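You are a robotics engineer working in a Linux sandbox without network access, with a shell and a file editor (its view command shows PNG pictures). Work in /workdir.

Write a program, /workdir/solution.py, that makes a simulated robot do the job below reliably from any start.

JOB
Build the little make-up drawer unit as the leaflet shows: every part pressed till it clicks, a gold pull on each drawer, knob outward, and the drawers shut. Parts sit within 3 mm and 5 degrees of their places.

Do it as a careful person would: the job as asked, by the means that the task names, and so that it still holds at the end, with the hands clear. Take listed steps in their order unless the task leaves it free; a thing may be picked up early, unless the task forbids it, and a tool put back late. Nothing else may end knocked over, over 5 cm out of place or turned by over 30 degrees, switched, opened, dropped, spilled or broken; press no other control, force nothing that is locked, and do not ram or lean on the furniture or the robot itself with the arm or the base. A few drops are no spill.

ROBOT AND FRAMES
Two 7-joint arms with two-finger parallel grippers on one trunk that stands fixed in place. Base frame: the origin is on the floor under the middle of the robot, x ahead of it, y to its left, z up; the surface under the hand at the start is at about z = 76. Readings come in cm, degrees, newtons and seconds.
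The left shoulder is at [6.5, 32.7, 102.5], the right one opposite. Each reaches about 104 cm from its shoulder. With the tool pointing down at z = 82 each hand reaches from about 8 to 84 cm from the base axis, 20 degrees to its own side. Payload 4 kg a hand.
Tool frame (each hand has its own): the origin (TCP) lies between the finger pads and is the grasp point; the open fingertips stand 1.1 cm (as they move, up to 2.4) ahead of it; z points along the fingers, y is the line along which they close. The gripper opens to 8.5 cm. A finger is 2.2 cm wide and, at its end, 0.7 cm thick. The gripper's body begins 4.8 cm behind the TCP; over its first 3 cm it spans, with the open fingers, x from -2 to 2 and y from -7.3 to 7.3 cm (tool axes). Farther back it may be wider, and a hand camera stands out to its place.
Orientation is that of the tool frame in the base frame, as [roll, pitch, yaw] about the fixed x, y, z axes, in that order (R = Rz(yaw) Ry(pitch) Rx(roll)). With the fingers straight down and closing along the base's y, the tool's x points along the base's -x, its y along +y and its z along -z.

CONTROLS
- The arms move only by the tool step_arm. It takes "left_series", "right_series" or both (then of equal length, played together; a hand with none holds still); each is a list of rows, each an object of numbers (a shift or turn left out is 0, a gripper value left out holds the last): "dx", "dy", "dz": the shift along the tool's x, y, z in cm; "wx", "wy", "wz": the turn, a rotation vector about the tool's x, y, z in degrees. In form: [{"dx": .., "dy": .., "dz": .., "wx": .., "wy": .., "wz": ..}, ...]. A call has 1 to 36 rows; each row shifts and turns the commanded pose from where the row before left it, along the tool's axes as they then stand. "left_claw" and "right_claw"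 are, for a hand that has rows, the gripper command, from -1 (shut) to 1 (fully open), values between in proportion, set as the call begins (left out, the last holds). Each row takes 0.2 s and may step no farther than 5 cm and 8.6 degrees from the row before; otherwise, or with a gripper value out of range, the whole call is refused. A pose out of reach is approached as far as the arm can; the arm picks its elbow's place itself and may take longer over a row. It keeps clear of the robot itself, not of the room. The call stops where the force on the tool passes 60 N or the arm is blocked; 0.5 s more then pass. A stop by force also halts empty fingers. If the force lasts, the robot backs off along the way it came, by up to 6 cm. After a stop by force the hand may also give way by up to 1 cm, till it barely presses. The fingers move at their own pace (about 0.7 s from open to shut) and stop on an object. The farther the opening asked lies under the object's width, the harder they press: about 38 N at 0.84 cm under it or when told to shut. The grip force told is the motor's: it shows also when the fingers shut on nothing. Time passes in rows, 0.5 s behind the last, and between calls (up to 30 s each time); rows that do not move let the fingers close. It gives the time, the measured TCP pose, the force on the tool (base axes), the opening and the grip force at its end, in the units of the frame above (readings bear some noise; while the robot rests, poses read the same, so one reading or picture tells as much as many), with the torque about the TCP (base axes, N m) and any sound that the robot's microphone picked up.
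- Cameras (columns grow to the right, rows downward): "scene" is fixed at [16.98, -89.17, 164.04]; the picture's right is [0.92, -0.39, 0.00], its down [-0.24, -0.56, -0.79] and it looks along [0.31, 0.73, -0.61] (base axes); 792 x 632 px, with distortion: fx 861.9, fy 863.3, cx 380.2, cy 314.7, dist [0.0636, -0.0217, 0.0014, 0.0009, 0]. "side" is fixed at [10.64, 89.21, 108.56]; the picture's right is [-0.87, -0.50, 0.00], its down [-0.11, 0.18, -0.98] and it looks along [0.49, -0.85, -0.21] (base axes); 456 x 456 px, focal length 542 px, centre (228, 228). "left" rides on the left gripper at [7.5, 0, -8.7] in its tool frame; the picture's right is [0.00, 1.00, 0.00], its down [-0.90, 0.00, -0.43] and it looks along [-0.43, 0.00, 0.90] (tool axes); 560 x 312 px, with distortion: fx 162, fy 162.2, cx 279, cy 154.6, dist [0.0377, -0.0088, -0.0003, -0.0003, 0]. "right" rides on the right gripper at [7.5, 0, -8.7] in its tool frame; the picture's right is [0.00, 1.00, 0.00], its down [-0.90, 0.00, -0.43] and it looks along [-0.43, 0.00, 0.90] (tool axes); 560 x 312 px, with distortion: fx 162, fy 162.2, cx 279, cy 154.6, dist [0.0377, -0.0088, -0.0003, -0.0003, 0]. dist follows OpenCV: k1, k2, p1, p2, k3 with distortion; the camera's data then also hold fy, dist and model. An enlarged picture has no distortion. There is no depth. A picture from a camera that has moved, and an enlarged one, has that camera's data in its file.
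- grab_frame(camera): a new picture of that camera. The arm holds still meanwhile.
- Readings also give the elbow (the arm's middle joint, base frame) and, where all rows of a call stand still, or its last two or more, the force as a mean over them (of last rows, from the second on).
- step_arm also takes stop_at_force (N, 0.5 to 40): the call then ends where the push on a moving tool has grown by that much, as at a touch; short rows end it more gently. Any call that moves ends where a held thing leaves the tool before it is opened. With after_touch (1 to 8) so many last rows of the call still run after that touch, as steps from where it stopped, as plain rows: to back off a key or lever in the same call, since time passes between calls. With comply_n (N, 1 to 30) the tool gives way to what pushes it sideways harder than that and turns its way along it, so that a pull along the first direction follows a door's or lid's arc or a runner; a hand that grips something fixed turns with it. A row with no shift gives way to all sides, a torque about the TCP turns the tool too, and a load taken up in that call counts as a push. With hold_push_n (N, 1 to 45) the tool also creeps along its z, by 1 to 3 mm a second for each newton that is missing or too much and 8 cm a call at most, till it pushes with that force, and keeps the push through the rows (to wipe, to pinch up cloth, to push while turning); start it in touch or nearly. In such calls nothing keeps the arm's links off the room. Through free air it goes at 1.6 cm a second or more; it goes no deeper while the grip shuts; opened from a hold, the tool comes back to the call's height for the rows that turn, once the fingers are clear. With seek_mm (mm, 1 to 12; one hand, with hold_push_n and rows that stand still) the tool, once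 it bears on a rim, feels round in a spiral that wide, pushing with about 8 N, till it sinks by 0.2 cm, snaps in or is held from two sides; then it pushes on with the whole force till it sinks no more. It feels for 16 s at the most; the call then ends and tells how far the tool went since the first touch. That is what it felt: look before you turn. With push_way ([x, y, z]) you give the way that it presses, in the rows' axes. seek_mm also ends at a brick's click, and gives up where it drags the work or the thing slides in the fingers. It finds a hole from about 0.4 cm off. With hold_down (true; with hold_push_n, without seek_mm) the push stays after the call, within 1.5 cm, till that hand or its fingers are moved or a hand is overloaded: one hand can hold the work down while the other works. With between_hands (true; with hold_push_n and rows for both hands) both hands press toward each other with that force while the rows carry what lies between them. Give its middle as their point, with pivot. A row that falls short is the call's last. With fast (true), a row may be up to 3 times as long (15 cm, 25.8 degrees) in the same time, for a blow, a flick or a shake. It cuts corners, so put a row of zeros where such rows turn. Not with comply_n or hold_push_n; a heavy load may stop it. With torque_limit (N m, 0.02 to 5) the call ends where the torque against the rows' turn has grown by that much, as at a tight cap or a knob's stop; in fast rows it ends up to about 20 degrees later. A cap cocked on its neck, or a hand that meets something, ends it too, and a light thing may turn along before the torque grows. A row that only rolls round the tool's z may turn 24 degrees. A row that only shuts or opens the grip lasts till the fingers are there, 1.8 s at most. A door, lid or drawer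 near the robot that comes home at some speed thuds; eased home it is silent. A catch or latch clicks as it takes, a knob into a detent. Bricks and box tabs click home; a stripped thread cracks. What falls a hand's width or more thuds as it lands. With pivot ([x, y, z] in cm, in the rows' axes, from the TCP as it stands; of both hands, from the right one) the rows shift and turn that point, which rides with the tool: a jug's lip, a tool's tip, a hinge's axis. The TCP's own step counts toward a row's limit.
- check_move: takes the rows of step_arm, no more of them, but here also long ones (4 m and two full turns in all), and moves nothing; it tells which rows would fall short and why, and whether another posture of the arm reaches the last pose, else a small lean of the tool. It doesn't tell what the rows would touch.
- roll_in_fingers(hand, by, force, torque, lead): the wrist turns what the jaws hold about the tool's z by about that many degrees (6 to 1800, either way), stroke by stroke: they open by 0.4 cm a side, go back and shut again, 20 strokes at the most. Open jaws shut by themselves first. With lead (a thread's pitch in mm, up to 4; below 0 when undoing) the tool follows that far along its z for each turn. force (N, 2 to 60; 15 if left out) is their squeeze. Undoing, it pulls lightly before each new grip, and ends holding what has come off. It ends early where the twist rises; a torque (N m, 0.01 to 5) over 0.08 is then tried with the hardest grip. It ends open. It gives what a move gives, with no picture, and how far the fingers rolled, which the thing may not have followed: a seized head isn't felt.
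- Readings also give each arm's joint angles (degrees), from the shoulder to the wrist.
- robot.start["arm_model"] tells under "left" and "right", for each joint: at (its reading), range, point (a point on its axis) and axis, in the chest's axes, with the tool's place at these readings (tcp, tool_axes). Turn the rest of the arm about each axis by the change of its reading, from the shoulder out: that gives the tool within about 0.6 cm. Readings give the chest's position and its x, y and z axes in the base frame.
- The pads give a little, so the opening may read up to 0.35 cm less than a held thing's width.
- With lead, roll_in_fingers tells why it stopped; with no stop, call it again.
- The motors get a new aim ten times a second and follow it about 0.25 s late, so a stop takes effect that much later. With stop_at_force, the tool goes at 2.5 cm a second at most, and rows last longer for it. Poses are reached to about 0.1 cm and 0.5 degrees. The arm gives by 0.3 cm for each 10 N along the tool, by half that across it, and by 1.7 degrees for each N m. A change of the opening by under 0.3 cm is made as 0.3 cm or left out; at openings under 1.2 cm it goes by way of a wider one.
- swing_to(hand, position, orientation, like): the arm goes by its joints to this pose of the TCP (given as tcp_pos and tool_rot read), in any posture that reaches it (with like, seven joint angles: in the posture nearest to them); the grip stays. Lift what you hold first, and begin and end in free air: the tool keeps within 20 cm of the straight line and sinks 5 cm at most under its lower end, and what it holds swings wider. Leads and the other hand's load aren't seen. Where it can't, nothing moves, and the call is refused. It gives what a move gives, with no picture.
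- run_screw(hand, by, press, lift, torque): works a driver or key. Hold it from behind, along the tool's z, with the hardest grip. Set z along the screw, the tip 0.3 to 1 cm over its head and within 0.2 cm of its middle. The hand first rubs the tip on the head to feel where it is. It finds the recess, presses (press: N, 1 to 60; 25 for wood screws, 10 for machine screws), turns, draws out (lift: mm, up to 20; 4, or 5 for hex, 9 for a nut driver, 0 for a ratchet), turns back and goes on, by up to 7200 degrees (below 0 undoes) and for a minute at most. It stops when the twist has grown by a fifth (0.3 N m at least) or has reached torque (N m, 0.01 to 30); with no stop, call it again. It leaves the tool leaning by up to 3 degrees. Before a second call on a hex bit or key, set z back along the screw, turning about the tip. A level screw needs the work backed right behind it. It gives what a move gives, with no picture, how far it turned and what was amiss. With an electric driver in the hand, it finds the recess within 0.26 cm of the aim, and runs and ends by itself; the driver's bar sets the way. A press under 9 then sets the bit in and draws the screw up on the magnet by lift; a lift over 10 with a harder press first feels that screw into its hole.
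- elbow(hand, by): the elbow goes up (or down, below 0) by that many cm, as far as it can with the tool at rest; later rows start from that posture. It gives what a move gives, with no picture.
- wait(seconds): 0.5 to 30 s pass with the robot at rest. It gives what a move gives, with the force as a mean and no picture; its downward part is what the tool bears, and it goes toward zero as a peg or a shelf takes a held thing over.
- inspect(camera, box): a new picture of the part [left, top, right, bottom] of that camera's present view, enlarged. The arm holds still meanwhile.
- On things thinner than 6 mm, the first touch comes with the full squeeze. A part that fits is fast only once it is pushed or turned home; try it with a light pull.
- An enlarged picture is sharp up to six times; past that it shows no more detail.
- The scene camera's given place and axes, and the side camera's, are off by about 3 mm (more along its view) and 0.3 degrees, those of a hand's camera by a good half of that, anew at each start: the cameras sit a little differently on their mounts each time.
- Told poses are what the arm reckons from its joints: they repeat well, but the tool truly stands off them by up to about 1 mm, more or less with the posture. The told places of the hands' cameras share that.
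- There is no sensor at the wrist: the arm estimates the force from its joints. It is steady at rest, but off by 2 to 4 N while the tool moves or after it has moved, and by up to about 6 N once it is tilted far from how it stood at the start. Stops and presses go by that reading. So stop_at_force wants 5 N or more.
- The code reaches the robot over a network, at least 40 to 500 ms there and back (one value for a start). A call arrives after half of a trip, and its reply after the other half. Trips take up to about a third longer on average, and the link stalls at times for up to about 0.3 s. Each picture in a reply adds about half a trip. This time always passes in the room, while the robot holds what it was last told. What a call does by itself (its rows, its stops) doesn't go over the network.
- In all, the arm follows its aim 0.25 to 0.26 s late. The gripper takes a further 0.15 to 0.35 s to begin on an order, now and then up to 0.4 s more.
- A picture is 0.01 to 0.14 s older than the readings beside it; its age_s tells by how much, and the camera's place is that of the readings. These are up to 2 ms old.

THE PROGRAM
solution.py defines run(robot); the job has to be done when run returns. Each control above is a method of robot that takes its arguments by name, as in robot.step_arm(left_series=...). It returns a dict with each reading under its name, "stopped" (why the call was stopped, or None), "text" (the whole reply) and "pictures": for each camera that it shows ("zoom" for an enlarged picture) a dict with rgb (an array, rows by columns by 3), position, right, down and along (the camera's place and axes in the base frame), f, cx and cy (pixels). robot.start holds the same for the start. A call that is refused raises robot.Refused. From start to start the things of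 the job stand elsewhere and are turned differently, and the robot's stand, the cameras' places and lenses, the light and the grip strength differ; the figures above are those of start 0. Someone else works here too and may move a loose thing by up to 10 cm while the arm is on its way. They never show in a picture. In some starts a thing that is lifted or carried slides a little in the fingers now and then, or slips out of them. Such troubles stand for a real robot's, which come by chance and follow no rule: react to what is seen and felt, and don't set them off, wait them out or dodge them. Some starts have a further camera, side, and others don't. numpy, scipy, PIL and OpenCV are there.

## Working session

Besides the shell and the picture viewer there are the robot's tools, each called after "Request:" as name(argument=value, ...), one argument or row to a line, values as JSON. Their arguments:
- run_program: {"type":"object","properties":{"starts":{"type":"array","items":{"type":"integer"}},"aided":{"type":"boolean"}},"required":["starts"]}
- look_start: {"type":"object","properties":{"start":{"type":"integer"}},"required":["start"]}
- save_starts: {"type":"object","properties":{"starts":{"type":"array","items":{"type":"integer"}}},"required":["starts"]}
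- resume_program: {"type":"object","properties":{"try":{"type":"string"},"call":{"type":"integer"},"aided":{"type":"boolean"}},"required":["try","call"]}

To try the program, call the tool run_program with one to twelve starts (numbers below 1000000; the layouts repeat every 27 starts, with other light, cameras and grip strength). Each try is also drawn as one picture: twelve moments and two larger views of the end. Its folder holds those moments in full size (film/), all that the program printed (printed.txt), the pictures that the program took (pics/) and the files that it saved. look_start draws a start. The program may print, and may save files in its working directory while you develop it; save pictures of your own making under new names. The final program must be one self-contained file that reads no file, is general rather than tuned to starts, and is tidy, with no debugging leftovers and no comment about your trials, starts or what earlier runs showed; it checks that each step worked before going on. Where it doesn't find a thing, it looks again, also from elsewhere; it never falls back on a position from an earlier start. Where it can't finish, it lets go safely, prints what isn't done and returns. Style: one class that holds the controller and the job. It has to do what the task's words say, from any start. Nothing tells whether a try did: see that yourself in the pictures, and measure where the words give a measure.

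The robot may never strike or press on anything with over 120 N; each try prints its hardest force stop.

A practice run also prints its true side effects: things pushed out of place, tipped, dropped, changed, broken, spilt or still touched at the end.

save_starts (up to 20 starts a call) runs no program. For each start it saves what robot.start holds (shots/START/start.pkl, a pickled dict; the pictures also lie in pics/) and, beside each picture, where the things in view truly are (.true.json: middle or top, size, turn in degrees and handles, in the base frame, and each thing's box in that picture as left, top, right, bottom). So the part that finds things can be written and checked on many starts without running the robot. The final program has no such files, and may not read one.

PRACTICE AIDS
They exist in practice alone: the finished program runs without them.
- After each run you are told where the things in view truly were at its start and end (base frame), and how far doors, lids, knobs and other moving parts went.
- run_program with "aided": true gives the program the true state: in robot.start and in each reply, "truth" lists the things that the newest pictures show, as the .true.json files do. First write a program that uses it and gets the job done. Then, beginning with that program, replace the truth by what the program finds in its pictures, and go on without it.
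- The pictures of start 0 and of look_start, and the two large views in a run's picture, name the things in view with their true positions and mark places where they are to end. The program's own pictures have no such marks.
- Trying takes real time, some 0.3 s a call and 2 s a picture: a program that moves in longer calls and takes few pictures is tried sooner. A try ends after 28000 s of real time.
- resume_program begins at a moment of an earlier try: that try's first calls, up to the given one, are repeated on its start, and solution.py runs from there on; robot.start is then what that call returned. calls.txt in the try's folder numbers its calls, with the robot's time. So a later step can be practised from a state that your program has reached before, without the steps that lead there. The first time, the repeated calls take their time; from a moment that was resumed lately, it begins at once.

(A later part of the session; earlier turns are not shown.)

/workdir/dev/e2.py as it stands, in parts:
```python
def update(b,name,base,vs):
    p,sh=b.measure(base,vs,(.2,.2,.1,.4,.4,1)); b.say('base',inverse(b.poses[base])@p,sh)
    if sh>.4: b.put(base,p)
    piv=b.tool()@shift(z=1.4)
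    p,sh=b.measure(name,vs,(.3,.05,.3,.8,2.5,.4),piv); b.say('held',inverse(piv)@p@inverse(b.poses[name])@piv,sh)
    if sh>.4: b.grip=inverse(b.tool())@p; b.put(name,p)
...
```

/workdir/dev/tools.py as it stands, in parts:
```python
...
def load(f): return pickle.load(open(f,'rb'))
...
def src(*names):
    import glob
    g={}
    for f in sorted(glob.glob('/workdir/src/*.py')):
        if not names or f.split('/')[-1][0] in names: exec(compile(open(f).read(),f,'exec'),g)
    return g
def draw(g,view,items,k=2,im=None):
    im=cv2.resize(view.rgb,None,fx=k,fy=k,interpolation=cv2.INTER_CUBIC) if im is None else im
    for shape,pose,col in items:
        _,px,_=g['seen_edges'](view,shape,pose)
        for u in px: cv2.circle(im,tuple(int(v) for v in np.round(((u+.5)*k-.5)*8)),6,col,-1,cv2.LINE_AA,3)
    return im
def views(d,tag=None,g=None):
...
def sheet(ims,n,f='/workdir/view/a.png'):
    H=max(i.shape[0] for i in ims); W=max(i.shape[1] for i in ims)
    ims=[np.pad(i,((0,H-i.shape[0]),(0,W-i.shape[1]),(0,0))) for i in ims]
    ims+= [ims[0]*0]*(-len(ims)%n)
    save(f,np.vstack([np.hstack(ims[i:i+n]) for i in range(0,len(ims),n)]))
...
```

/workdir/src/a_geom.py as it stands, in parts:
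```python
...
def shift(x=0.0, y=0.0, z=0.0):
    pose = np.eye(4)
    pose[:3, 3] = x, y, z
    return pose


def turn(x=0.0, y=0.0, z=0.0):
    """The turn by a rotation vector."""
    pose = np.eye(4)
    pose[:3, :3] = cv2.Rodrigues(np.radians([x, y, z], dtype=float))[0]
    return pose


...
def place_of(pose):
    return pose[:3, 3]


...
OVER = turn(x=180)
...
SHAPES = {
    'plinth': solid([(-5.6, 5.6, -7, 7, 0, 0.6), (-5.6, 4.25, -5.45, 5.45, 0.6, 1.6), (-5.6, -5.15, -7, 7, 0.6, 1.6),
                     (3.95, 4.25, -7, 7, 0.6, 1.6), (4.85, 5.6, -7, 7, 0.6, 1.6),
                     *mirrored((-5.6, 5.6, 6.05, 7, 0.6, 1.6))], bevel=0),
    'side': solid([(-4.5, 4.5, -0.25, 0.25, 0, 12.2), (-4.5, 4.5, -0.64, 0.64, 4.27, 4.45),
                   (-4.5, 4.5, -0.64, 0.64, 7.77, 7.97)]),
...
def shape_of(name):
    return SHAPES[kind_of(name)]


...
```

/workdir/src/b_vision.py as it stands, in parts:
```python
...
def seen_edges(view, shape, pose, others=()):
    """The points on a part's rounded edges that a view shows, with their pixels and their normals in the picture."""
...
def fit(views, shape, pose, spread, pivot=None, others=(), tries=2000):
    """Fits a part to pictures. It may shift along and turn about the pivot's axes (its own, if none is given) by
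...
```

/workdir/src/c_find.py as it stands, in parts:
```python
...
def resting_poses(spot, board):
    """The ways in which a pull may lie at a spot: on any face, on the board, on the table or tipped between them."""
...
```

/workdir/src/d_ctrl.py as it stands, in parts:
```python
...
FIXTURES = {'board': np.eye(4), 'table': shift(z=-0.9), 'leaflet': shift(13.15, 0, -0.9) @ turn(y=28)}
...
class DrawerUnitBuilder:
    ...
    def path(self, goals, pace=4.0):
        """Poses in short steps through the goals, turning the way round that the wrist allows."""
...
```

View /workdir/runs/024_start76/film.png

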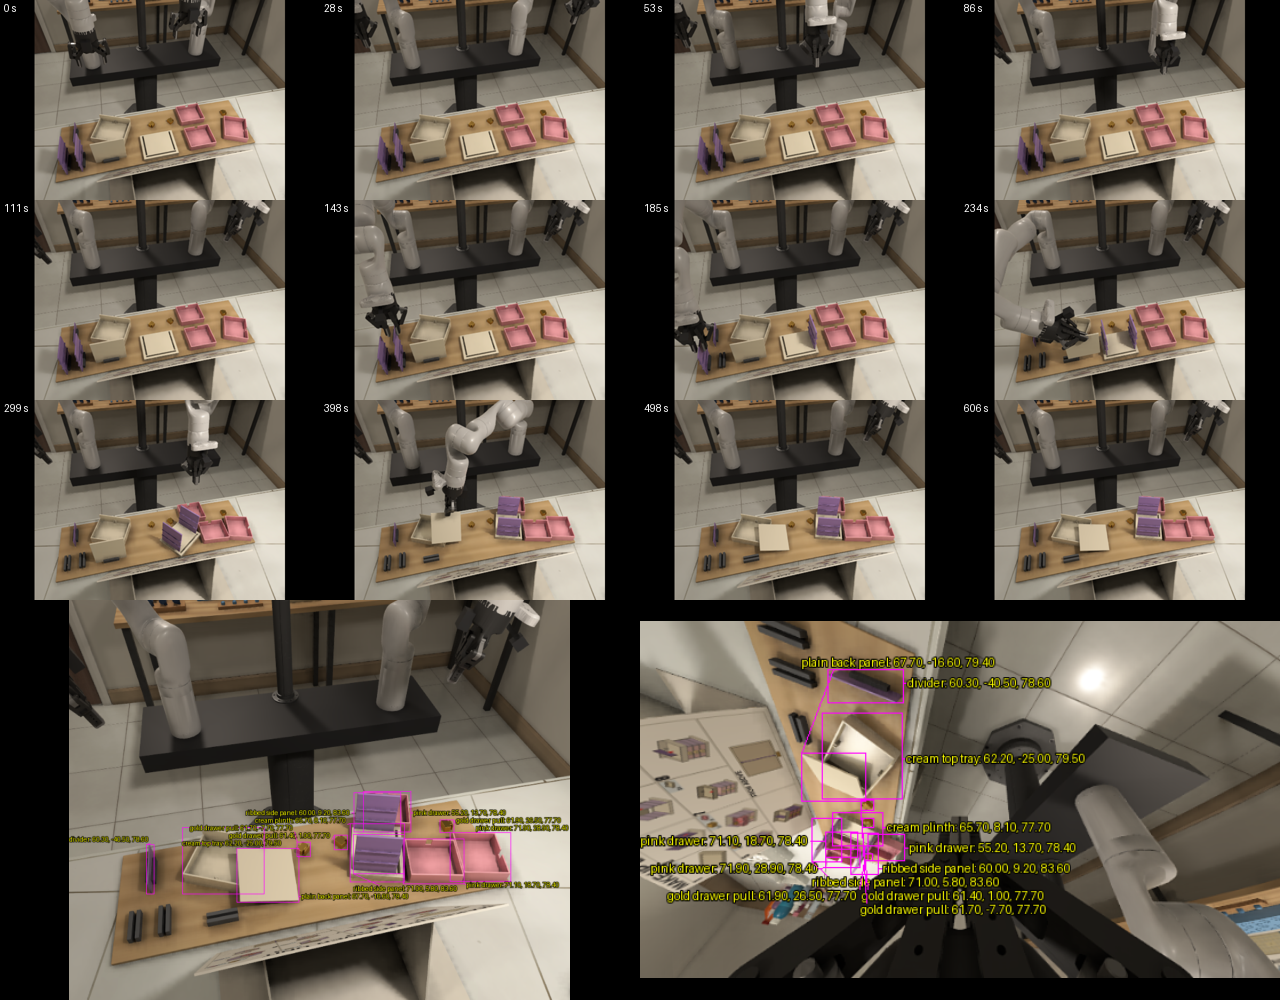

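```bash
cd /workdir && d=runs/024_start74; sed -n "490,770p" $d/log.txt | grep -vE 'view [0-9]+|^creep|^follow' | sed -E 's/ q=\[[^]]*\]//; s/ F=\[[^]]*\]//' | grep -vE '^  #.*w=0.0 *$' | grep -E '^[A-Za-z]|claw|stopped' | cut -c1-170
```

```text
measure plinth 4 [-0.09  0.06  0.07 -0.03  0.14  0.39] 0.65146923
PLAN pull 1 left 1.01 0.9 [  -2.67   -0.     -0.   -127.28    0.   -127.28]
  #338 l t=528.9 n=18 {'left_claw': -0.0117647058823529} p=[60.88, 25.81, 84.42] r=[178.3, -6.5, -23.3] w=4.21  
measure pull 1 1 [-0.15  0.05 -0.01 -0.   -0.01 -0.14] 0.5903817
  #341 l t=534.0 n=5 {'left_claw': -1.0} p=[61.12, 25.5, 79.98] r=[178.3, -6.5, -23.3] w=2.41  
  #343 l t=539.1 n=19  p=[66.67, 34.19, 82.3] r=[179.8, 0.0, 89.7] w=0.0 stopped in row 17 (left hand): the held thing left the tool; the commanded pose is now the measur
SETBACK the pull slipped out of the fingers
  #344 l t=540.9 n=4 {'left_claw': -0.17647058823529416} p=[66.67, 34.18, 82.29] r=[179.8, 0.0, 89.7] w=3.49  
measure plinth 4 [-0.02  0.01  0.01 -0.03  0.09 -0.11] 0.6556359
examined pull 1 [64.6  29.6  77.45  0.    0.    0.  ] [  64.57   29.61   77.65    2.03   -4.71 -111.29] 0.7195157
PLAN pull 1 left 0.1 0.9 [  0.     0.     1.83 127.28 127.28  -0.  ]
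  #360 l t=580.8 n=9 {'left_claw': -0.07058823529411762} p=[64.16, 29.84, 83.9] r=[179.3, -4.4, -21.1] w=4.0  
measure pull 1 1 [-0.05  0.01 -0.03  0.05 -0.08  0.35] 0.80608404
  #363 l t=585.9 n=5 {'left_claw': -1.0} p=[64.44, 29.65, 79.42] r=[179.3, -4.4, -21.0] w=2.16  
measure drawer 1 2 [-0.01  0.01  0.01 -0.02 -0.11  0.08] 0.8076729
measure drawer 1 1 [ 0.15  0.07  0.2  -0.02 -0.05  0.13] 0.7848547
measure pull 1 2 [ 0.06 -0.05  0.24  0.07 -3.37  0.09] 0.58269864
measure drawer 1 2 [ 0.   -0.01 -0.01 -0.   -0.04 -0.  ] 0.8271937
measure drawer 1 1 [ 0.14  0.08  0.24  0.01 -0.04  0.11] 0.80777144
measure pull 1 2 [ 0.05 -0.03 -0.08  0.05 -0.57  0.1 ] 0.59925246
pressed [-4.2  1.1 22.8] False
SETBACK a pull does not click that way up
measure pull 1 1 [ 0.2   0.06 -0.19 -0.    0.78  0.03] 0.5293305
  #391 l t=623.2 n=8 {'stop_at_force': 10} p=[62.29, 16.35, 79.63] r=[179.8, -2.2, -134.6] w=2.16 stopped in row 8 (left hand): the force on the tool changed by as much a
  #392 l t=625.0 n=4 {'left_claw': -0.23529411764705888} p=[62.29, 16.35, 79.64] r=[179.8, -2.2, -134.6] w=3.24  
measure plinth 4 [ 0.02 -0.01 -0.01 -0.01  0.09  0.15] 0.66141
examined pull 1 [62.2  16.2  77.45  0.    0.    0.  ] [  62.37   16.07   77.54 -104.01   46.65  100.33] 0.69314307
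PLAN pull 1 left 4.24 0.9 [  -2.14   -0.      1.29 -166.3     0.    -68.88]
  #408 l t=669.3 n=26 {'left_claw': -0.0117647058823529} p=[59.24, 19.73, 82.51] r=[-174.6, 48.4, 139.0] w=4.18  
measure pull 1 1 [ 0.01 -0.01  0.01 -0.    0.    0.  ] 0.062085517
SETBACK the pull is not where it was
  #410 l t=671.0 n=4 {'left_claw': -0.17647058823529416} p=[59.24, 19.73, 82.51] r=[-174.6, 48.4, 138.9] w=3.49  
measure plinth 4 [-0.04  0.01  0.02 -0.    0.08  0.04] 0.6433502
examined pull 1 [61.8  25.6  77.45  0.    0.    0.  ] [  61.97   25.35   77.48 -104.73   45.16  100.09] 0.69116277
PLAN pull 1 left 3.81 0.9 [  -2.14   -0.      1.29 -166.3     0.    -68.88]
  #426 l t=716.3 n=26 {'left_claw': -0.0117647058823529} p=[58.76, 28.77, 82.46] r=[-176.4, 48.5, 138.2] w=4.18  
measure pull 1 1 [ 0.05 -0.03 -0.   -0.03  0.01  0.08] 0.46356398
  #429 l t=721.4 n=5 {'left_claw': -1.0} p=[61.08, 26.27, 79.49] r=[-176.4, 48.6, 138.2] w=2.41  
SETBACK the left hand was stopped on its way (out of reach)
measure pull 1 1 [-0.31  0.01 -0.11 -0.04  0.1   0.04] 0.40396535
  #435 l t=742.4 n=4 {'left_claw': -0.17647058823529416} p=[60.45, 26.86, 79.76] r=[-177.1, 40.8, 137.5] w=3.49  
measure plinth 4 [ 0.   -0.01  0.01 -0.01 -0.03 -0.18] 0.6334364
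examined pull 1 [61.   26.4  77.45  0.    0.    0.  ] [ 60.91  26.27  77.65  -0.31   0.1  136.11] 0.7201674
PLAN pull 1 left 0.02 0.9 [  -0.     -0.      1.83 -127.28  127.28    0.  ]
  #451 l t=785.0 n=12 {'left_claw': -0.07058823529411762} p=[60.88, 26.22, 83.96] r=[179.8, 0.0, 46.1] w=4.0  
measure pull 1 1 [-0.05 -0.02 -0.04 -0.05  0.07  0.19] 0.9799574
  #454 l t=790.1 n=5 {'left_claw': -1.0} p=[60.82, 26.19, 79.4] r=[179.8, 0.0, 46.1] w=2.16  
measure drawer 1 2 [ 0.19 -0.09 -0.03 -0.08 -0.03  0.6 ] 0.7639715
measure drawer 1 1 [ 0.14  0.07  0.22 -0.01 -0.05  0.13] 0.83805925
measure pull 1 2 [-0.11  0.05  0.12 -0.06 -0.39  0.13] 0.7188112
measure drawer 1 2 [-0.03 -0.02 -0.01 -0.06 -0.08 -0.14] 0.8065772
measure drawer 1 1 [ 0.18  0.05  0.25  0.02 -0.03  0.15] 0.84764695
measure pull 1 2 [ 0.03  0.04  0.02 -0.06  0.09  0.1 ] 0.7198686
  #472 l t=813.3 n=10 {'hold_push_n': 15, 'seek_mm': 3, 'push_way': [-0.012217000835247169, -0.001745198111449752, 0.9999238466874081]} p=[67.9, 15.78, 80.78] r=[-179.5, 
pressed [-4.6  0.7 18.2] False
SETBACK a pull does not click that way up
measure pull 1 1 [-0.01  0.03  0.11 -0.03 -1.18  0.02] 0.962963
  #481 l t=826.7 n=4 {'left_claw': -0.23529411764705888} p=[62.18, 16.25, 79.26] r=[-179.8, -1.3, -90.0] w=3.24  
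measure plinth 4 [ 0.01 -0.01 -0.01 -0.01 -0.01  0.07] 0.64660287
examined pull 1 [62.   16.   77.45  0.    0.    0.  ] [62.13 15.98 77.56  0.34 -0.68  0.45] 0.79933715
PLAN pull 1 right 3.5 0.9 [  -2.06   -0.     -2.09  -46.59    0.   -173.87]
  #498 r t=876.9 n=36 {'right_claw': -0.0117647058823529} p=[57.79, 15.79, 83.58] r=[-179.9, 30.5, -179.8] w=4.18  
  #499 r t=878.1 n=3 {'right_claw': -0.0117647058823529} p=[57.76, 15.78, 83.63] r=[179.9, 30.6, -180.0] w=4.18  
measure pull 1 1 [ 0.2  -0.03 -0.03 -0.    0.09 -0.26] 0.9046681
  #502 r t=883.2 n=5 {'right_claw': -1.0} p=[60.2, 15.84, 79.74] r=[179.9, 30.6, -180.0] w=2.41  
measure pull 1 1 [-0.29 -0.02  0.17  0.06  0.03 -0.01] 0.96510506
  #507 r t=893.9 n=4 {'right_claw': -0.17647058823529416} p=[62.07, 24.24, 80.14] r=[-179.8, -59.7, 89.8] w=3.49  
PLAN pull 1 left 2.58 0.9 [ -2.14   0.     1.29   0.   135.     0.  ]
  #510 l t=908.5 n=27 {'left_claw': -0.0117647058823529} p=[62.03, 31.15, 82.89] r=[180.0, -45.0, -89.9] w=4.25  
measure pull 1 1 [-0.05 -0.43 -0.01 -0.26  0.03  0.17] 0.98047185
  #513 l t=913.5 n=5 {'left_claw': -1.0} p=[62.0, 27.55, 79.7] r=[180.0, -45.0, -90.0] w=2.41  
measure drawer 1 2 [ 0.18  0.27  0.11  0.16 -0.17  0.3 ] 0.9544994
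measure drawer 1 1 [ 0.06  0.06  0.14 -0.   -0.06  0.1 ] 0.8466017
measure pull 1 2 [ 0.4  -0.01  0.02  0.02  2.21 -0.03] 0.6393405
measure drawer 1 2 [ 0.    0.    0.01  0.06 -0.01 -0.01] 0.97730637
measure drawer 1 1 [ 0.07  0.05  0.11 -0.04 -0.03  0.11] 0.82525367
measure pull 1 2 [ 0.01 -0.    0.01  0.01  0.1  -0.02] 0.60142016
  #532 l t=953.2 n=10 {'hold_push_n': 15, 'seek_mm': 3, 'push_way': [0.744311546231154, -8.174884380540703e-17, 0.6678325554710464]} p=[66.0, 15.51, 80.79] r=[-179.1, 49.
pressed [-4.7  0.  19.8] False
SETBACK a pull does not click that way up
measure pull 1 1 [ 0.01  0.01 -0.05  0.01  2.84 -0.01] 0.862719
  #541 l t=974.1 n=8 {'stop_at_force': 10} p=[62.06, 17.72, 79.95] r=[-179.8, -40.3, -90.5] w=2.41 stopped in row 8 (left hand): the force on the tool changed by as much 
  #542 l t=975.8 n=4 {'left_claw': -0.17647058823529416} p=[62.06, 17.72, 79.95] r=[-179.8, -40.3, -90.5] w=3.49  
```

```bash
cd /workdir && cat > /tmp/q.py <<'EOF'
import sys; sys.path.insert(0,'/workdir/dev')
from tools import *
g=src()
np.set_printoptions(precision=2,suppress=True)
import glob
fs=sorted(glob.glob(f'runs/024_start74/v*.pkl'))
last=None
for f in fs[105:]:
    v=load(f)
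    t=[t for t in v['truth'] or [] if 'pull' in t['name'] and t['centre'][1]>8]
    s=str([{k:x for k,x in a.items() if k not in('name','box','camera')} for a in t[:1]])
    p=v['poses'].get('pull 1')
    if s!=last and t: print(f[-8:],v['load'],s[:200],None if p is None else (p[:3,0],p[:3,2]))
    last=s
EOF
python3 /tmp/q.py | cut -c1-260; d=runs/024_start74; sed -n "540,563p;605,622p" $d/log.txt | grep -vE 'view [0-9]+'| cut -c1-200
```

```text
v105.pkl pull 3 [{'centre': [60.8, 8.1, 81.9], 'size': [2.4, 2.2, 1.6], 'yaw': -1.0, 'tilt': 1, 'foot_top_z': [81.1, 82.7]}] (array([ 0.09, -0.07, -0.99]), array([ 0.91, -0.39,  0.11]))
v108.pkl None [{'centre': [61.6, 25.2, 77.7], 'size': [2.4, 2.2, 1.6], 'yaw': -114.0, 'tilt': 0, 'foot_top_z': [76.9, 78.5]}] (array([ 0.09, -0.07, -0.99]), array([ 0.91, -0.39,  0.11]))
v135.pkl None [{'centre': [64.6, 29.6, 77.7], 'size': [2.4, 2.2, 1.6], 'yaw': -21.0, 'tilt': 180, 'foot_top_z': [76.9, 78.5]}] None
v142.pkl pull 1 [{'centre': [67.7, 15.6, 82.3], 'size': [2.4, 2.2, 1.6], 'yaw': 89.0, 'tilt': 176, 'foot_top_z': [81.4, 83.2]}] (array([ 1.  , -0.01, -0.01]), array([ 0.01, -0.  ,  1.  ]))
v146.pkl pull 1 [{'centre': [67.8, 15.5, 82.0], 'size': [2.4, 2.2, 1.6], 'yaw': 90.0, 'tilt': 179, 'foot_top_z': [81.2, 82.8]}] (array([ 1.  , -0.  , -0.01]), array([ 0.01, -0.  ,  1.  ]))
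v150.pkl pull 1 [{'centre': [61.9, 16.1, 79.3], 'size': [2.4, 2.2, 1.6], 'yaw': -135.0, 'tilt': 180, 'foot_top_z': [78.6, 80.1]}] (array([-0.71,  0.7 , -0.  ]), array([-0., -0., -1.]))
v151.pkl None [{'centre': [62.2, 16.3, 77.7], 'size': [2.4, 2.2, 1.6], 'yaw': -135.0, 'tilt': 180, 'foot_top_z': [76.9, 78.5]}] None
v157.pkl None [{'centre': [61.8, 25.6, 77.7], 'size': [2.4, 2.2, 1.6], 'yaw': -134.0, 'tilt': 180, 'foot_top_z': [76.9, 78.5]}] (array([ 0.  , -0.08, -1.  ]), array([-0.71,  0.7 , -0.06]))
v165.pkl pull 1 [{'centre': [61.8, 25.5, 79.5], 'size': [2.4, 2.2, 1.6], 'yaw': -134.0, 'tilt': 178, 'foot_top_z': [78.7, 80.4]}] (array([ 0.01, -0.08, -1.  ]), array([-0.72,  0.69, -0.06]))
v166.pkl None [{'centre': [60.9, 26.3, 77.7], 'size': [2.4, 2.2, 1.6], 'yaw': -133.0, 'tilt': 180, 'foot_top_z': [76.9, 78.5]}] None
v173.pkl pull 1 [{'centre': [67.6, 15.4, 82.5], 'size': [2.4, 2.2, 1.6], 'yaw': 90.0, 'tilt': 179, 'foot_top_z': [81.7, 83.3]}] (array([ 1.  , -0.  , -0.01]), array([0.01, 0.  , 1.  ]))
v177.pkl pull 1 [{'centre': [67.9, 15.2, 82.1], 'size': [2.4, 2.2, 1.6], 'yaw': 90.0, 'tilt': 179, 'foot_top_z': [81.3, 82.9]}] (array([ 1.  ,  0.  , -0.01]), array([ 0.01, -0.  ,  1.  ]))
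v181.pkl pull 1 [{'centre': [62.1, 16.0, 79.4], 'size': [2.4, 2.2, 1.6], 'yaw': 90.0, 'tilt': 179, 'foot_top_z': [78.6, 80.2]}] (array([ 1., -0., -0.]), array([-0.,  0., -1.]))
v182.pkl None [{'centre': [62.2, 16.0, 77.7], 'size': [2.4, 2.2, 1.6], 'yaw': 90.0, 'tilt': 180, 'foot_top_z': [76.9, 78.5]}] None
v189.pkl pull 1 [{'centre': [62.0, 26.3, 79.8], 'size': [2.4, 2.2, 1.6], 'yaw': 0.0, 'tilt': 90, 'foot_top_z': [78.7, 80.9]}] (array([-0.  , -0.01, -1.  ]), array([ 0.  ,  1.  , -0.01]))
v190.pkl None [{'centre': [62.1, 26.3, 78.0], 'size': [2.4, 2.2, 1.6], 'yaw': 0.0, 'tilt': 90, 'foot_top_z': [76.9, 79.0]}] (array([ 0.,  0., -1.]), array([-0.,  1.,  0.]))
v191.pkl pull 1 [{'centre': [67.6, 15.4, 81.9], 'size': [2.4, 2.2, 1.6], 'yaw': -90.0, 'tilt': 3, 'foot_top_z': [81.1, 82.7]}] (array([ 1.,  0., -0.]), array([0., 0., 1.]))
v195.pkl pull 1 [{'centre': [68.0, 15.7, 81.9], 'size': [2.4, 2.2, 1.6], 'yaw': -89.0, 'tilt': 1, 'foot_top_z': [81.1, 82.7]}] (array([ 1.  ,  0.01, -0.  ]), array([ 0., -0.,  1.]))
v196.pkl pull 1 [{'centre': [68.0, 15.7, 81.8], 'size': [2.4, 2.2, 1.6], 'yaw': -89.0, 'tilt': 1, 'foot_top_z': [81.0, 82.7]}] (array([ 1.  ,  0.01, -0.  ]), array([ 0., -0.,  1.]))
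v199.pkl pull 1 [{'centre': [62.0, 16.2, 79.4], 'size': [2.4, 2.2, 1.6], 'yaw': 0.0, 'tilt': 90, 'foot_top_z': [78.3, 80.5]}] (array([ 0., -0., -1.]), array([-0., -1.,  0.]))
v200.pkl None [{'centre': [62.1, 16.2, 78.0], 'size': [2.4, 2.2, 1.6], 'yaw': 0.0, 'tilt': 90, 'foot_top_z': [76.9, 79.0]}] None
measure drawer 1 2 [ 0.   -0.01 -0.01 -0.   -0.04 -0.  ] 0.8271937
measure drawer 1 1 [ 0.14  0.08  0.24  0.01 -0.04  0.11] 0.80777144
measure pull 1 2 [ 0.05 -0.03 -0.08  0.05 -0.57  0.1 ] 0.59925246
  #375 l t=595.8 n=2  p=[67.78, 15.33, 83.5] r=[-179.6, -4.2, 89.9] F=[0.0, 0.8, 0.4] w=2.16 q=[34, 62, 44, 53, -35, 77, -90]  
creep [-0.04  0.01  0.06 -0.09 -0.1  -0.02]
  #376 l t=596.8 n=2  p=[67.77, 15.34, 83.23] r=[-179.6, -4.2, 89.9] F=[0.3, 0.5, 0.9] w=2.16 q=[34, 62, 44, 54, -35, 77, -90]  
creep [-0.03 -0.    0.03 -0.09 -0.1  -0.02]
  #377 l t=597.7 n=2  p=[67.77, 15.33, 83.05] r=[-179.6, -4.2, 89.9] F=[0.7, 0.7, -0.2] w=2.16 q=[34, 62, 44, 54, -35, 77, -90]  
creep [-0.03  0.01 -0.04 -0.09 -0.1  -0.02]
  #378 l t=598.7 n=2  p=[67.68, 15.27, 82.73] r=[179.9, -4.1, 89.9] F=[0.9, -0.4, -1.0] w=2.16 q=[34, 62, 44, 55, -35, 75, -89]  
creep [0.04 0.07 0.08 0.01 0.4  0.02]
  #379 l t=600.1 n=4  p=[67.68, 15.33, 81.94] r=[179.9, -4.1, 89.9] F=[1.0, -1.7, -1.5] w=2.16 q=[34, 62, 44, 56, -35, 74, -89]  
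  #380 l t=601.3 n=3  p=[67.67, 15.24, 81.47] r=[179.9, -4.1, 89.9] F=[0.7, -0.3, -1.2] w=2.16 q=[34, 63, 44, 56, -35, 74, -89]  
  #381 l t=602.4 n=3  p=[67.74, 15.2, 81.08] r=[179.9, -4.1, 89.9] F=[0.9, 0.8, -0.4] w=2.16 q=[34, 63, 43, 56, -35, 74, -89]  
  #382 l t=603.6 n=3  p=[67.77, 15.18, 80.97] r=[179.8, -4.1, 90.0] F=[-0.7, 1.3, 5.5] w=2.16 q=[34, 63, 43, 56, -35, 73, -89]  
  #383 l t=604.9 n=3  p=[67.8, 15.17, 80.97] r=[179.7, -4.2, 90.0] F=[-2.8, 1.7, 11.3] w=2.16 q=[34, 63, 43, 56, -35, 73, -89]  
  #384 l t=606.0 n=3  p=[67.82, 15.17, 80.97] r=[179.6, -3.9, 90.1] F=[-3.5, 2.3, 16.3] w=2.16 q=[34, 63, 43, 56, -36, 73, -89]  
  #385 l t=607.2 n=3  p=[67.85, 15.17, 80.97] r=[179.4, -4.0, 90.1] F=[-4.8, 2.6, 22.6] w=2.16 q=[34, 63, 43, 56, -36, 73, -89]  
pressed [-4.2  1.1 22.8] False
  #386 l t=608.8 n=5  p=[67.86, 15.17, 80.99] r=[179.6, -4.0, 90.1] F=[0.8, 1.6, 0.3] w=2.16 q=[34, 63, 43, 56, -35, 73, -89]  
  #387 l t=610.6 n=6  p=[67.9, 15.21, 84.55] r=[179.6, -4.0, 90.1] F=[0.3, 0.8, 0.0] w=2.16 q=[34, 61, 45, 54, -35, 77, -90]  
  #421 r t=699.9 n=16 {'right_claw': -1.0} p=[42.4, -39.86, 105.89] r=[-172.7, 18.8, -68.6] F=[1.2, -0.6, -1.0] w=0.0 q=[-43, 15, -22, 91, -13, 82, -46]  
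  #422 l t=703.7 n=16  p=[49.81, 19.44, 98.94] r=[-179.8, -14.9, 0.0] F=[-0.7, 1.5, -3.5] w=0.0 q=[30, 14, 11, 103, 3, 49, -21]  
  #424 l t=706.0 n=8  p=[55.77, 31.48, 98.92] r=[-179.8, -14.9, 0.1] F=[0.5, 1.4, -1.9] w=0.0 q=[11, 19, 13, 97, -5, 50, 3]  
examined pull 1 [61.8  25.6  77.45  0.    0.    0.  ] [  61.97   25.35   77.48 -104.73   45.16  100.09] 0.69116277
PLAN pull 1 left 3.81 0.9 [  -2.14   -0.      1.29 -166.3     0.    -68.88]
  #426 l t=716.3 n=26 {'left_claw': -0.0117647058823529} p=[58.76, 28.77, 82.46] r=[-176.4, 48.5, 138.2] F=[0.0, -0.2, -2.0] w=4.18 q=[-22, 44, -4, 118, -97, 41, -27]  
measure pull 1 1 [ 0.05 -0.03 -0.   -0.03  0.01  0.08] 0.46356398
  #428 l t=719.2 n=7 {'stop_at_force': 12} p=[61.08, 26.26, 79.45] r=[-176.4, 48.5, 138.2] F=[2.0, 2.3, -0.9] w=4.18 q=[-18, 49, -4, 115, -104, 40, -23]  
  #429 l t=721.4 n=5 {'left_claw': -1.0} p=[61.08, 26.27, 79.49] r=[-176.4, 48.6, 138.2] F=[2.4, 2.2, -0.2] w=2.41 q=[-18, 49, -4, 115, -104, 40, -23]  
  #430 l t=722.7 n=4  p=[61.06, 26.29, 80.91] r=[-176.4, 48.6, 138.2] F=[0.9, 2.4, -1.9] w=2.41 q=[-18, 47, -5, 115, -102, 39, -26]  
  #431 l t=729.5 n=36  p=[65.01, 17.08, 83.14] r=[-158.1, -38.2, -40.1] F=[0.8, 0.0, -3.8] w=2.41 q=[32, 41, 18, 116, -176, 18, -174]  ['left hand out of reach, approached as far as the arm can: row 3
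SETBACK the left hand was stopped on its way (out of reach)
  #432 l t=737.7 n=32  p=[61.11, 26.26, 81.31] r=[-176.0, 48.5, 138.7] F=[3.8, -0.5, -3.1] w=2.41 q=[13, 53, 41, 116, -107, 71, -37]  
measure pull 1 1 [-0.31  0.01 -0.11 -0.04  0.1   0.04] 0.40396535
```

```bash
cd /workdir && d=runs/024_start74; grep -nE 'view (155|156|162|163|195|196|197|198) ' $d/log.txt | tr '\n' ' '; sed -n "738,762p" $d/log.txt | grep -vE 'view [0-9]+'| sed -E 's/ q=\[[^]]*\]//' | cut -c1-330
cat > /tmp/q.py <<'EOF'
import sys; sys.path.insert(0,'/workdir/dev')
from tools import *
g=src(); globals().update({k:g[k] for k in ('shift','turn','SHAPES','fit','OVER','resting_poses')})
np.set_printoptions(precision=2,suppress=True)
V=views('runs/024_start74',g=g)
ims=[]
for idx,bad,tr in (((155,156),shift(62.37,16.07,77.54)@turn(-104.01,46.65,100.33),shift(62.2,16.3,77.6)@turn(z=-45)@OVER),((162,163),shift(61.97,25.35,77.48)@turn(-104.73,45.16,100.09),shift(61.8,25.6,77.6)@turn(z=-44)@OVER)):
    vs=[V[i] for i in idx]
    res=max((fit(vs,SHAPES['pull'],tr@turn(z=a),(.3,.3,.2,4,4,6)) for a in (0,90,180,270)),key=lambda r:r[1]); print(res[1],res[0][:3,3],res[0][:3,0])
    for v in vs:
        for it in ([],[(SHAPES['pull'],bad,(0,0,255))],[(SHAPES['pull'],res[0],(0,255,0))]):
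            im=draw(g,v,it,k=2); h,w=im.shape[:2]; ims.append(im[h//2-170:h//2+170,w//2-200:w//2+200])
sheet(ims,3)
EOF
python3 /tmp/q.py
```

```text
584:  #405 view 155 l top drawer 586:  #407 view 156 l top drawer 607:  #423 view 162 l top drawer 609:  #425 view 163 l top drawer 738:  #522 view 195 l top drawer 739:  #523 view 196 l top drawer 741:  #524 view 197 r top drawer 743:  #525 view 198 r top drawer measure drawer 1 2 [ 0.    0.    0.01  0.06 -0.01 -0.01] 0.97730637
measure drawer 1 1 [ 0.07  0.05  0.11 -0.04 -0.03  0.11] 0.82525367
measure pull 1 2 [ 0.01 -0.    0.01  0.01  0.1  -0.02] 0.60142016
  #526 l t=929.5 n=2  p=[66.2, 15.62, 83.16] r=[179.8, 47.3, -179.4] F=[1.4, 1.9, -1.3] w=2.41  
creep [ 0.02 -0.04  0.13  0.11 -0.12 -0.28]
  #527 l t=930.5 n=2  p=[66.17, 15.65, 82.94] r=[179.8, 47.3, 180.0] F=[1.5, 1.5, -1.8] w=2.41  
creep [ 0.05 -0.05  0.05  0.11 -0.12  0.32]
  #528 l t=931.4 n=2  p=[66.26, 15.58, 82.77] r=[179.2, 47.5, 180.0] F=[0.7, 1.2, -1.1] w=2.41  
creep [-0.05 -0.   -0.04 -0.3   0.08 -0.13]
  #529 l t=932.4 n=2  p=[66.25, 15.61, 82.52] r=[179.8, 47.3, -179.9] F=[0.1, 1.0, -0.7] w=2.41  
creep [-0.03 -0.01  0.02  0.11 -0.12  0.22]
  #530 l t=933.8 n=4  p=[66.25, 15.58, 82.24] r=[179.9, 48.0, -179.9] F=[-0.9, 1.7, 7.7] w=2.41  
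  #531 l t=934.7 n=2  p=[66.26, 15.6, 82.25] r=[180.0, 48.1, -179.9] F=[0.1, 0.2, 1.0] w=2.41  
  #532 l t=953.2 n=10 {'hold_push_n': 15, 'seek_mm': 3, 'push_way': [0.744311546231154, -8.174884380540703e-17, 0.6678325554710464]} p=[66.0, 15.51, 80.79] r=[-179.1, 49.3, -177.7] F=[1.2, 0.6, -1.5] w=2.41 stopped in row 10 (left hand): it sank and bears again, or is held from two sides; the commanded pose is now the measure ['
  #533 l t=954.4 n=3  p=[66.01, 15.51, 80.74] r=[-178.8, 49.9, -177.5] F=[-0.9, 1.2, 5.2] w=2.41  
  #534 l t=955.5 n=3  p=[66.03, 15.51, 80.68] r=[-178.7, 50.4, -177.3] F=[-1.4, 1.4, 11.1] w=2.41  
  #535 l t=956.7 n=3  p=[66.04, 15.51, 80.65] r=[-178.5, 50.7, -177.3] F=[-3.9, 1.4, 17.8] w=2.41  
pressed [-4.7  0.  19.8] False
  #536 l t=958.1 n=4  p=[66.05, 15.51, 80.65] r=[-178.6, 50.9, -177.4] F=[1.0, 0.6, 0.1] w=2.41  
  #537 l t=959.9 n=6  p=[66.06, 15.53, 84.19] r=[-178.7, 50.7, -177.4] F=[1.7, 0.3, -3.2] w=2.41  
SETBACK a pull does not click that way up
0.6455254 [62.19 16.29 77.69] [-0.7   0.71  0.01]
0.6386429 [61.78 25.57 77.68] [-0.72  0.7   0.  ]
```

View /workdir/view/a.png

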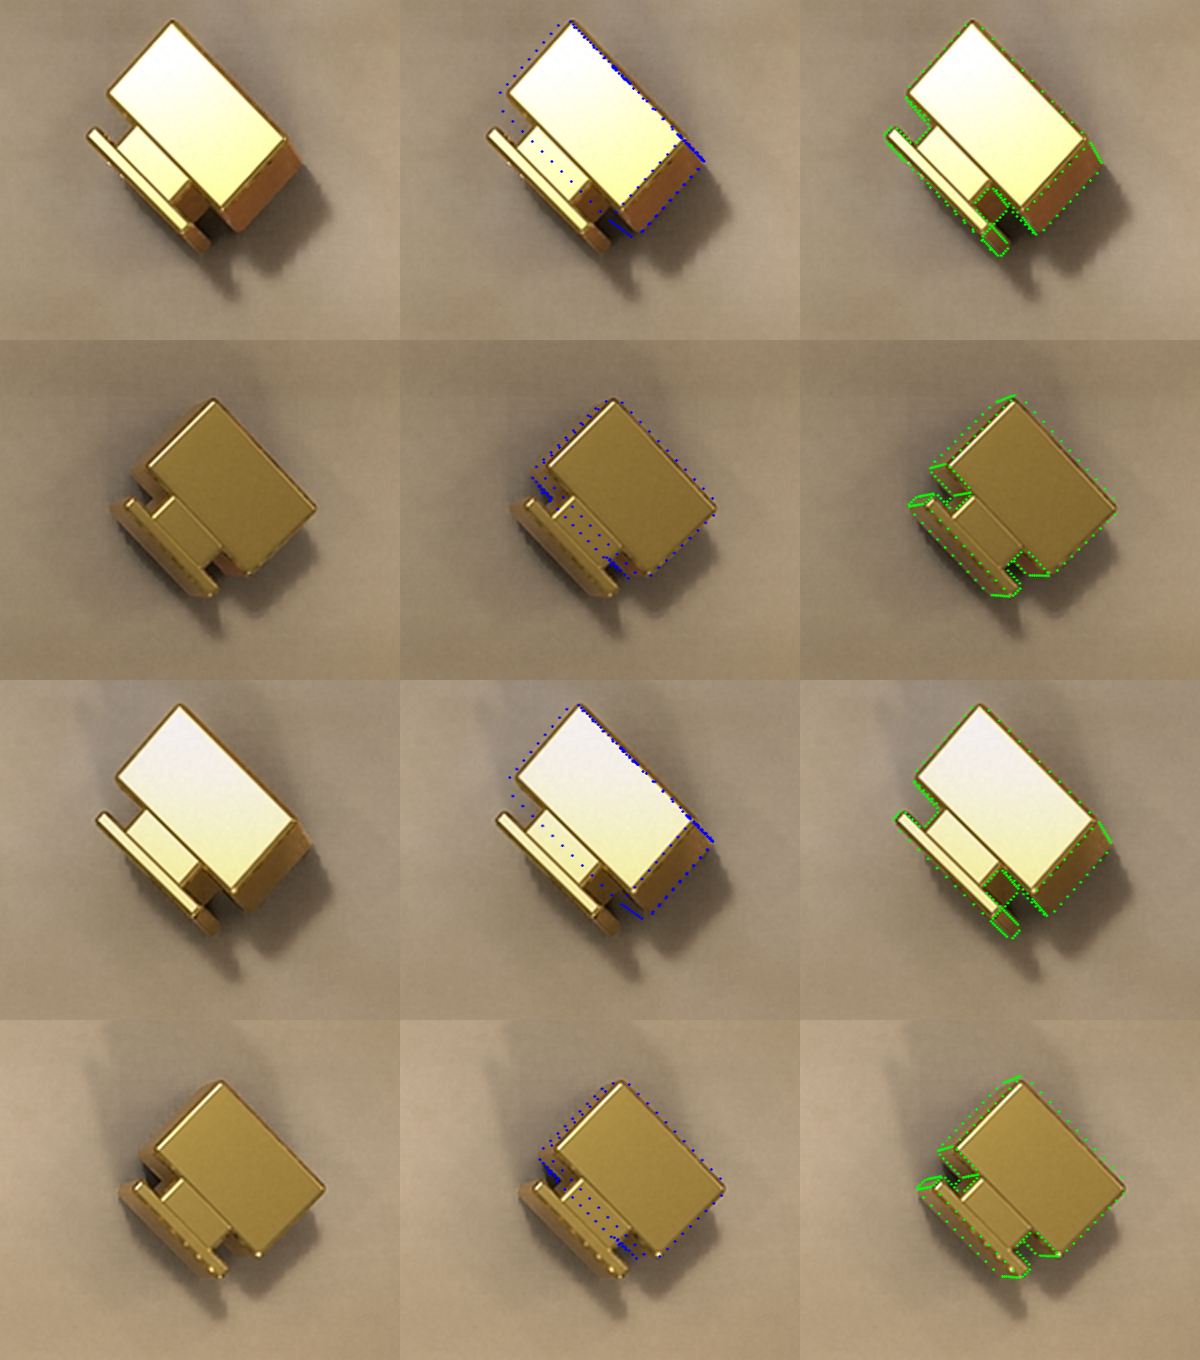

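```bash
cd /workdir && cat > /tmp/q.py <<'EOF'
import glob,re,numpy as np
from scipy.spatial.transform import Rotation as R
from collections import defaultdict
out=defaultdict(list)
for f in sorted(glob.glob('runs/0{}_*/log.txt'.format('1[5-9]'))+glob.glob('runs/024_*/log.txt')):
    plan=None;seek=0
    for l in open(f):
        if l.startswith('PLAN'):
            plan=l if l.startswith('PLAN pull') else None; seek=0
        if 'seek_mm' in l: seek+=1
        if l.startswith('pressed') and plan:
            p=np.array(plan.split('[')[1].split(']')[0].split(),float); M=R.from_rotvec(p[3:],degrees=True).as_matrix()
            lean=int(round(np.degrees(np.arccos(-M[2,2])))); ax='xyz'[np.abs(M[:,1]).argmax()]
            F=float(l.split('[')[1].split(']')[0].split()[2]); out[(lean,ax)].append((round(F),seek,'' if 'True' in l else 'NO'))
for k in sorted(out): print(k,len(out[k]),' '.join(f"{a}{'s'*b}{c}" for a,b,c in out[k]))
EOF
python3 /tmp/q.py; sed -n 490,508p runs/024_start80/log.txt | sed -E 's/ q=\[[^]]*\]//' | cut -c1-170; sed -n 575,592p runs/024_start73/log.txt | sed -E 's/ q=\[[^]]*\]//' | cut -c1-170
```

```text
(0, 'x') 92 6 2s 3 8 8 7 3s 8 14 13 9 6 9 9 7 6 3s 2s 1s 0s 8 7 6 7 10 -1s 4 16 6 18 9 1s 12 8 5 1s 13 2s 1s 10 7 8 2s 9 8 9 2s 7 6 8 7 6 13 1s 8 8 8 13 8 1s 7 2s 7 7 8 8 13 6 2s 7 9 11 2s 6 8 13 7 10 9 8 6 4 -2s 8 23NO 18sNO 10 0s 4 8 16 7
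(0, 'y') 14 7 9 38NO 9 4 12 0s 12 10 1s -1s 2s 0s 2s
(15, 'x') 9 1s 9 7 1s 9 8 7 7 8
(15, 'y') 2 3s 6
(30, 'x') 2 2s 7
(30, 'y') 1 5
(45, 'x') 2 9 0s
(45, 'y') 3 46sNO 3s 20sNO
(60, 'x') 1 18sNO
  #333 l t=523.0 n=5 {'left_claw': -1.0} p=[59.99, 20.75, 80.12] r=[179.7, 0.4, -0.2] F=[-1.0, 1.1, 0.6] w=0.28  
  #334 l t=524.3 n=4  p=[59.99, 20.74, 82.03] r=[179.7, 0.4, -0.2] F=[-0.9, 0.9, -0.6] w=0.28  
  #335 l t=526.6 n=8  p=[66.52, 21.23, 82.52] r=[-179.9, -0.1, 0.3] F=[-1.6, 1.2, 1.0] w=0.28  
  #336 view 133 l top drawer
measure drawer 2 1 [-0.03 -0.02  0.02 -0.2   0.48 -0.02] 0.83245087
  #337 l t=528.9 n=8 {'stop_at_force': 10} p=[66.59, 21.21, 80.12] r=[-179.8, 0.3, -0.2] F=[-1.0, 2.2, 1.0] w=0.28  
  #338 l t=530.7 n=4 {'left_claw': -0.6705882352941176} p=[66.57, 21.21, 80.06] r=[-179.8, 0.3, 0.3] F=[-0.2, 1.1, 1.8] w=1.4  
  #339 l t=532.3 n=5  p=[66.64, 21.17, 84.54] r=[-179.8, 0.3, 0.3] F=[0.2, 0.2, 0.5] w=1.4  
PLAN pull 1 right 10.56 0.55 [ -1.48   0.     2.34   0.   165.     0.  ]
  #340 l t=537.8 n=15 {'left_claw': -1.0} p=[42.47, 35.88, 105.83] r=[172.9, 18.6, 68.9] F=[-0.5, 1.3, 0.8] w=0.0  
  #341 r t=546.2 n=36 {'right_claw': -0.17647058823529416} p=[47.36, 34.09, 82.57] r=[174.2, 41.3, 173.9] F=[-0.9, 0.2, 1.0] w=3.47  
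  #342 r t=547.7 n=4 {'right_claw': -0.17647058823529416} p=[47.5, 36.18, 81.85] r=[-179.4, 43.0, -177.1] F=[-1.0, 0.2, -0.8] w=3.47  
  #343 view 134 r top drawer
measure pull 1 1 [ 0.18  0.01  0.03 -0.05  0.13  0.1 ] 0.8631593
  #344 r t=550.6 n=7 {'stop_at_force': 12} p=[50.67, 36.29, 78.57] r=[-179.4, 42.9, -177.1] F=[-2.0, 1.7, -0.5] w=3.47  
  #345 r t=552.8 n=5 {'right_claw': -1.0} p=[50.67, 36.29, 78.59] r=[-179.4, 42.9, -177.1] F=[-1.9, 1.8, -0.3] w=2.39  
  #346 r t=554.2 n=4  p=[50.68, 36.34, 80.02] r=[-179.4, 42.9, -177.1] F=[-1.1, 2.2, -0.5] w=2.39  
SETBACK the right hand finds no free way
  #347 r t=557.1 n=5  p=[50.71, 36.27, 80.36] r=[-178.8, 42.7, -176.2] F=[-0.4, 1.0, -0.4] w=2.39  
measure pull 1 1 [-0.08 -0.11 -0.08  0.04  0.01  0.03] 0.4745122
  #399 l t=687.3 n=8 {'stop_at_force': 12} p=[58.42, 14.09, 80.14] r=[-179.3, 41.0, -134.6] F=[2.0, -0.7, 0.6] w=4.16  
  #400 l t=689.4 n=5 {'left_claw': -1.0} p=[58.43, 14.14, 80.15] r=[-179.3, 41.0, -134.6] F=[1.8, -0.6, 0.2] w=2.39  
  #401 l t=690.8 n=4  p=[58.42, 14.17, 81.59] r=[-179.3, 41.0, -134.6] F=[2.2, -1.4, -1.1] w=2.39  
  #402 l t=695.5 n=20  p=[67.51, 10.66, 81.0] r=[-179.9, -44.4, -90.1] F=[-1.8, 0.5, -2.6] w=2.39  
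  #403 view 153 l top drawer
measure pull 1 1 [-0.14 -0.01  0.16  0.02 -0.29 -0.02] 0.4441638
  #404 l t=698.7 n=11 {'stop_at_force': 10} p=[67.54, 10.95, 79.22] r=[179.9, -53.5, -89.9] F=[-2.1, 1.2, -0.2] w=2.39  
  #405 l t=700.4 n=4 {'left_claw': -0.17647058823529416} p=[67.53, 10.99, 79.22] r=[179.9, -53.4, -89.9] F=[-2.4, 1.2, -0.5] w=3.49  
  #406 l t=702.2 n=6  p=[67.57, 14.62, 81.93] r=[179.9, -53.4, -89.9] F=[-2.2, 1.1, -1.4] w=3.49  
PLAN pull 1 left 0.34 0.9 [  0.     0.     1.83 127.28 127.28  -0.  ]
  #407 l t=707.5 n=22 {'left_claw': -0.07058823529411762} p=[67.5, 8.15, 83.85] r=[-179.7, -0.1, 0.1] F=[-0.1, 1.0, 0.0] w=3.97  
  #408 view 154 l top drawer
measure pull 1 1 [-0.05  0.17  0.01 -0.05 -0.11 -1.13] 0.45933917
  #409 l t=710.5 n=7 {'stop_at_force': 12} p=[67.45, 8.32, 79.35] r=[-179.7, -0.1, -1.1] F=[0.5, 0.8, -0.9] w=3.97  
  #410 l t=712.6 n=5 {'left_claw': -1.0} p=[67.46, 8.32, 79.39] r=[-179.7, -0.1, -1.1] F=[0.5, 0.7, -0.3] w=1.6  
SETBACK the fingers missed the pull
  #411 l t=714.4 n=4 {'left_claw': -0.23529411764705888} p=[67.46, 8.32, 79.39] r=[-179.7, -0.1, -1.1] F=[0.2, 0.8, -1.0] w=3.28  
```

```bash
cd /workdir && cat > dev/pulls1.py <<'EOF'
import sys; sys.path.insert(0,'/workdir/dev')
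from tools import *
import glob,re,types,os
cv2.setNumThreads(1)
g=src(); globals().update({k:g[k] for k in ('shift','turn','SHAPES','fit','OVER','resting_poses','seen_edges','place_of','shape_of','FIXTURES','carry')})
def getview(f):
    v=load(f); w=g['view_of'](dict(rgb=v['rgb'],position=v['eye'],right=v['axes'][0],down=v['axes'][1],along=v['axes'][2],f=v['f'],cx=v['centre'][0],cy=v['centre'][1]))
    return types.SimpleNamespace(**{**vars(w),**v})
cases=[]
for f in sorted(glob.glob('runs/01[5-9]_*/log.txt')+glob.glob('runs/02[0-4]_*/log.txt')):
    vs=[]
    for l in open(f):
        m=re.match(r'  #\d+ view (\d+)',l)
        if m: vs.append(int(m[1]))
        if l.startswith('examined pull'):
            cases.append((os.path.dirname(f),vs[-2:],np.array(l.split('[')[1].split(']')[0].split(),float)[:3]))
part=int(sys.argv[1]); out=[]
for d,idx,spot in cases[part::2]:
    if not os.path.exists(f'{d}/v{idx[1]:03d}.pkl'): continue
    V=[getview(f'{d}/v{i:03d}.pkl') for i in idx]; P=V[1].poses
    tr=[t for v in V for t in v.truth or [] if 'pull' in t['name'] and np.hypot(*(np.array(t['centre'])-spot)[:2])<2.2]
    others=[(shape_of(n).boxes,p) for n,p in P.items() if n not in FIXTURES]
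    S=SHAPES['pull']
    def trial(start,tries):
        pose,share=fit(V,S,start,(.3,.3,.2,4,4,6),shift(*place_of(start)),others,tries)
        return pose,share,sum(len(seen_edges(v,S,pose,others)[0]) for v in V)
    rough=[trial(s,500) for s in resting_poses(shift(*spot),P['board'])]
    keep={*np.argsort([-r[1] for r in rough])[:6],*np.argsort([-(r[1]-.3)*r[2] for r in rough])[:6]}
    out.append(dict(d=d,idx=idx,spot=spot,truth=tr[-1] if tr else None,board=P['board'],rough=rough,fine={k:trial(rough[k][0],1500) for k in keep}))
pickle.dump(out,open(f'/tmp/pulls{part}.pkl','wb')); print(len(out))
EOF
export OMP_NUM_THREADS=1 OPENBLAS_NUM_THREADS=1; time (python3 dev/pulls1.py 0 & python3 dev/pulls1.py 1; wait)
```

```text
189
189
real	7m14.981s
user	13m50.384s
sys	0m1.371s
```

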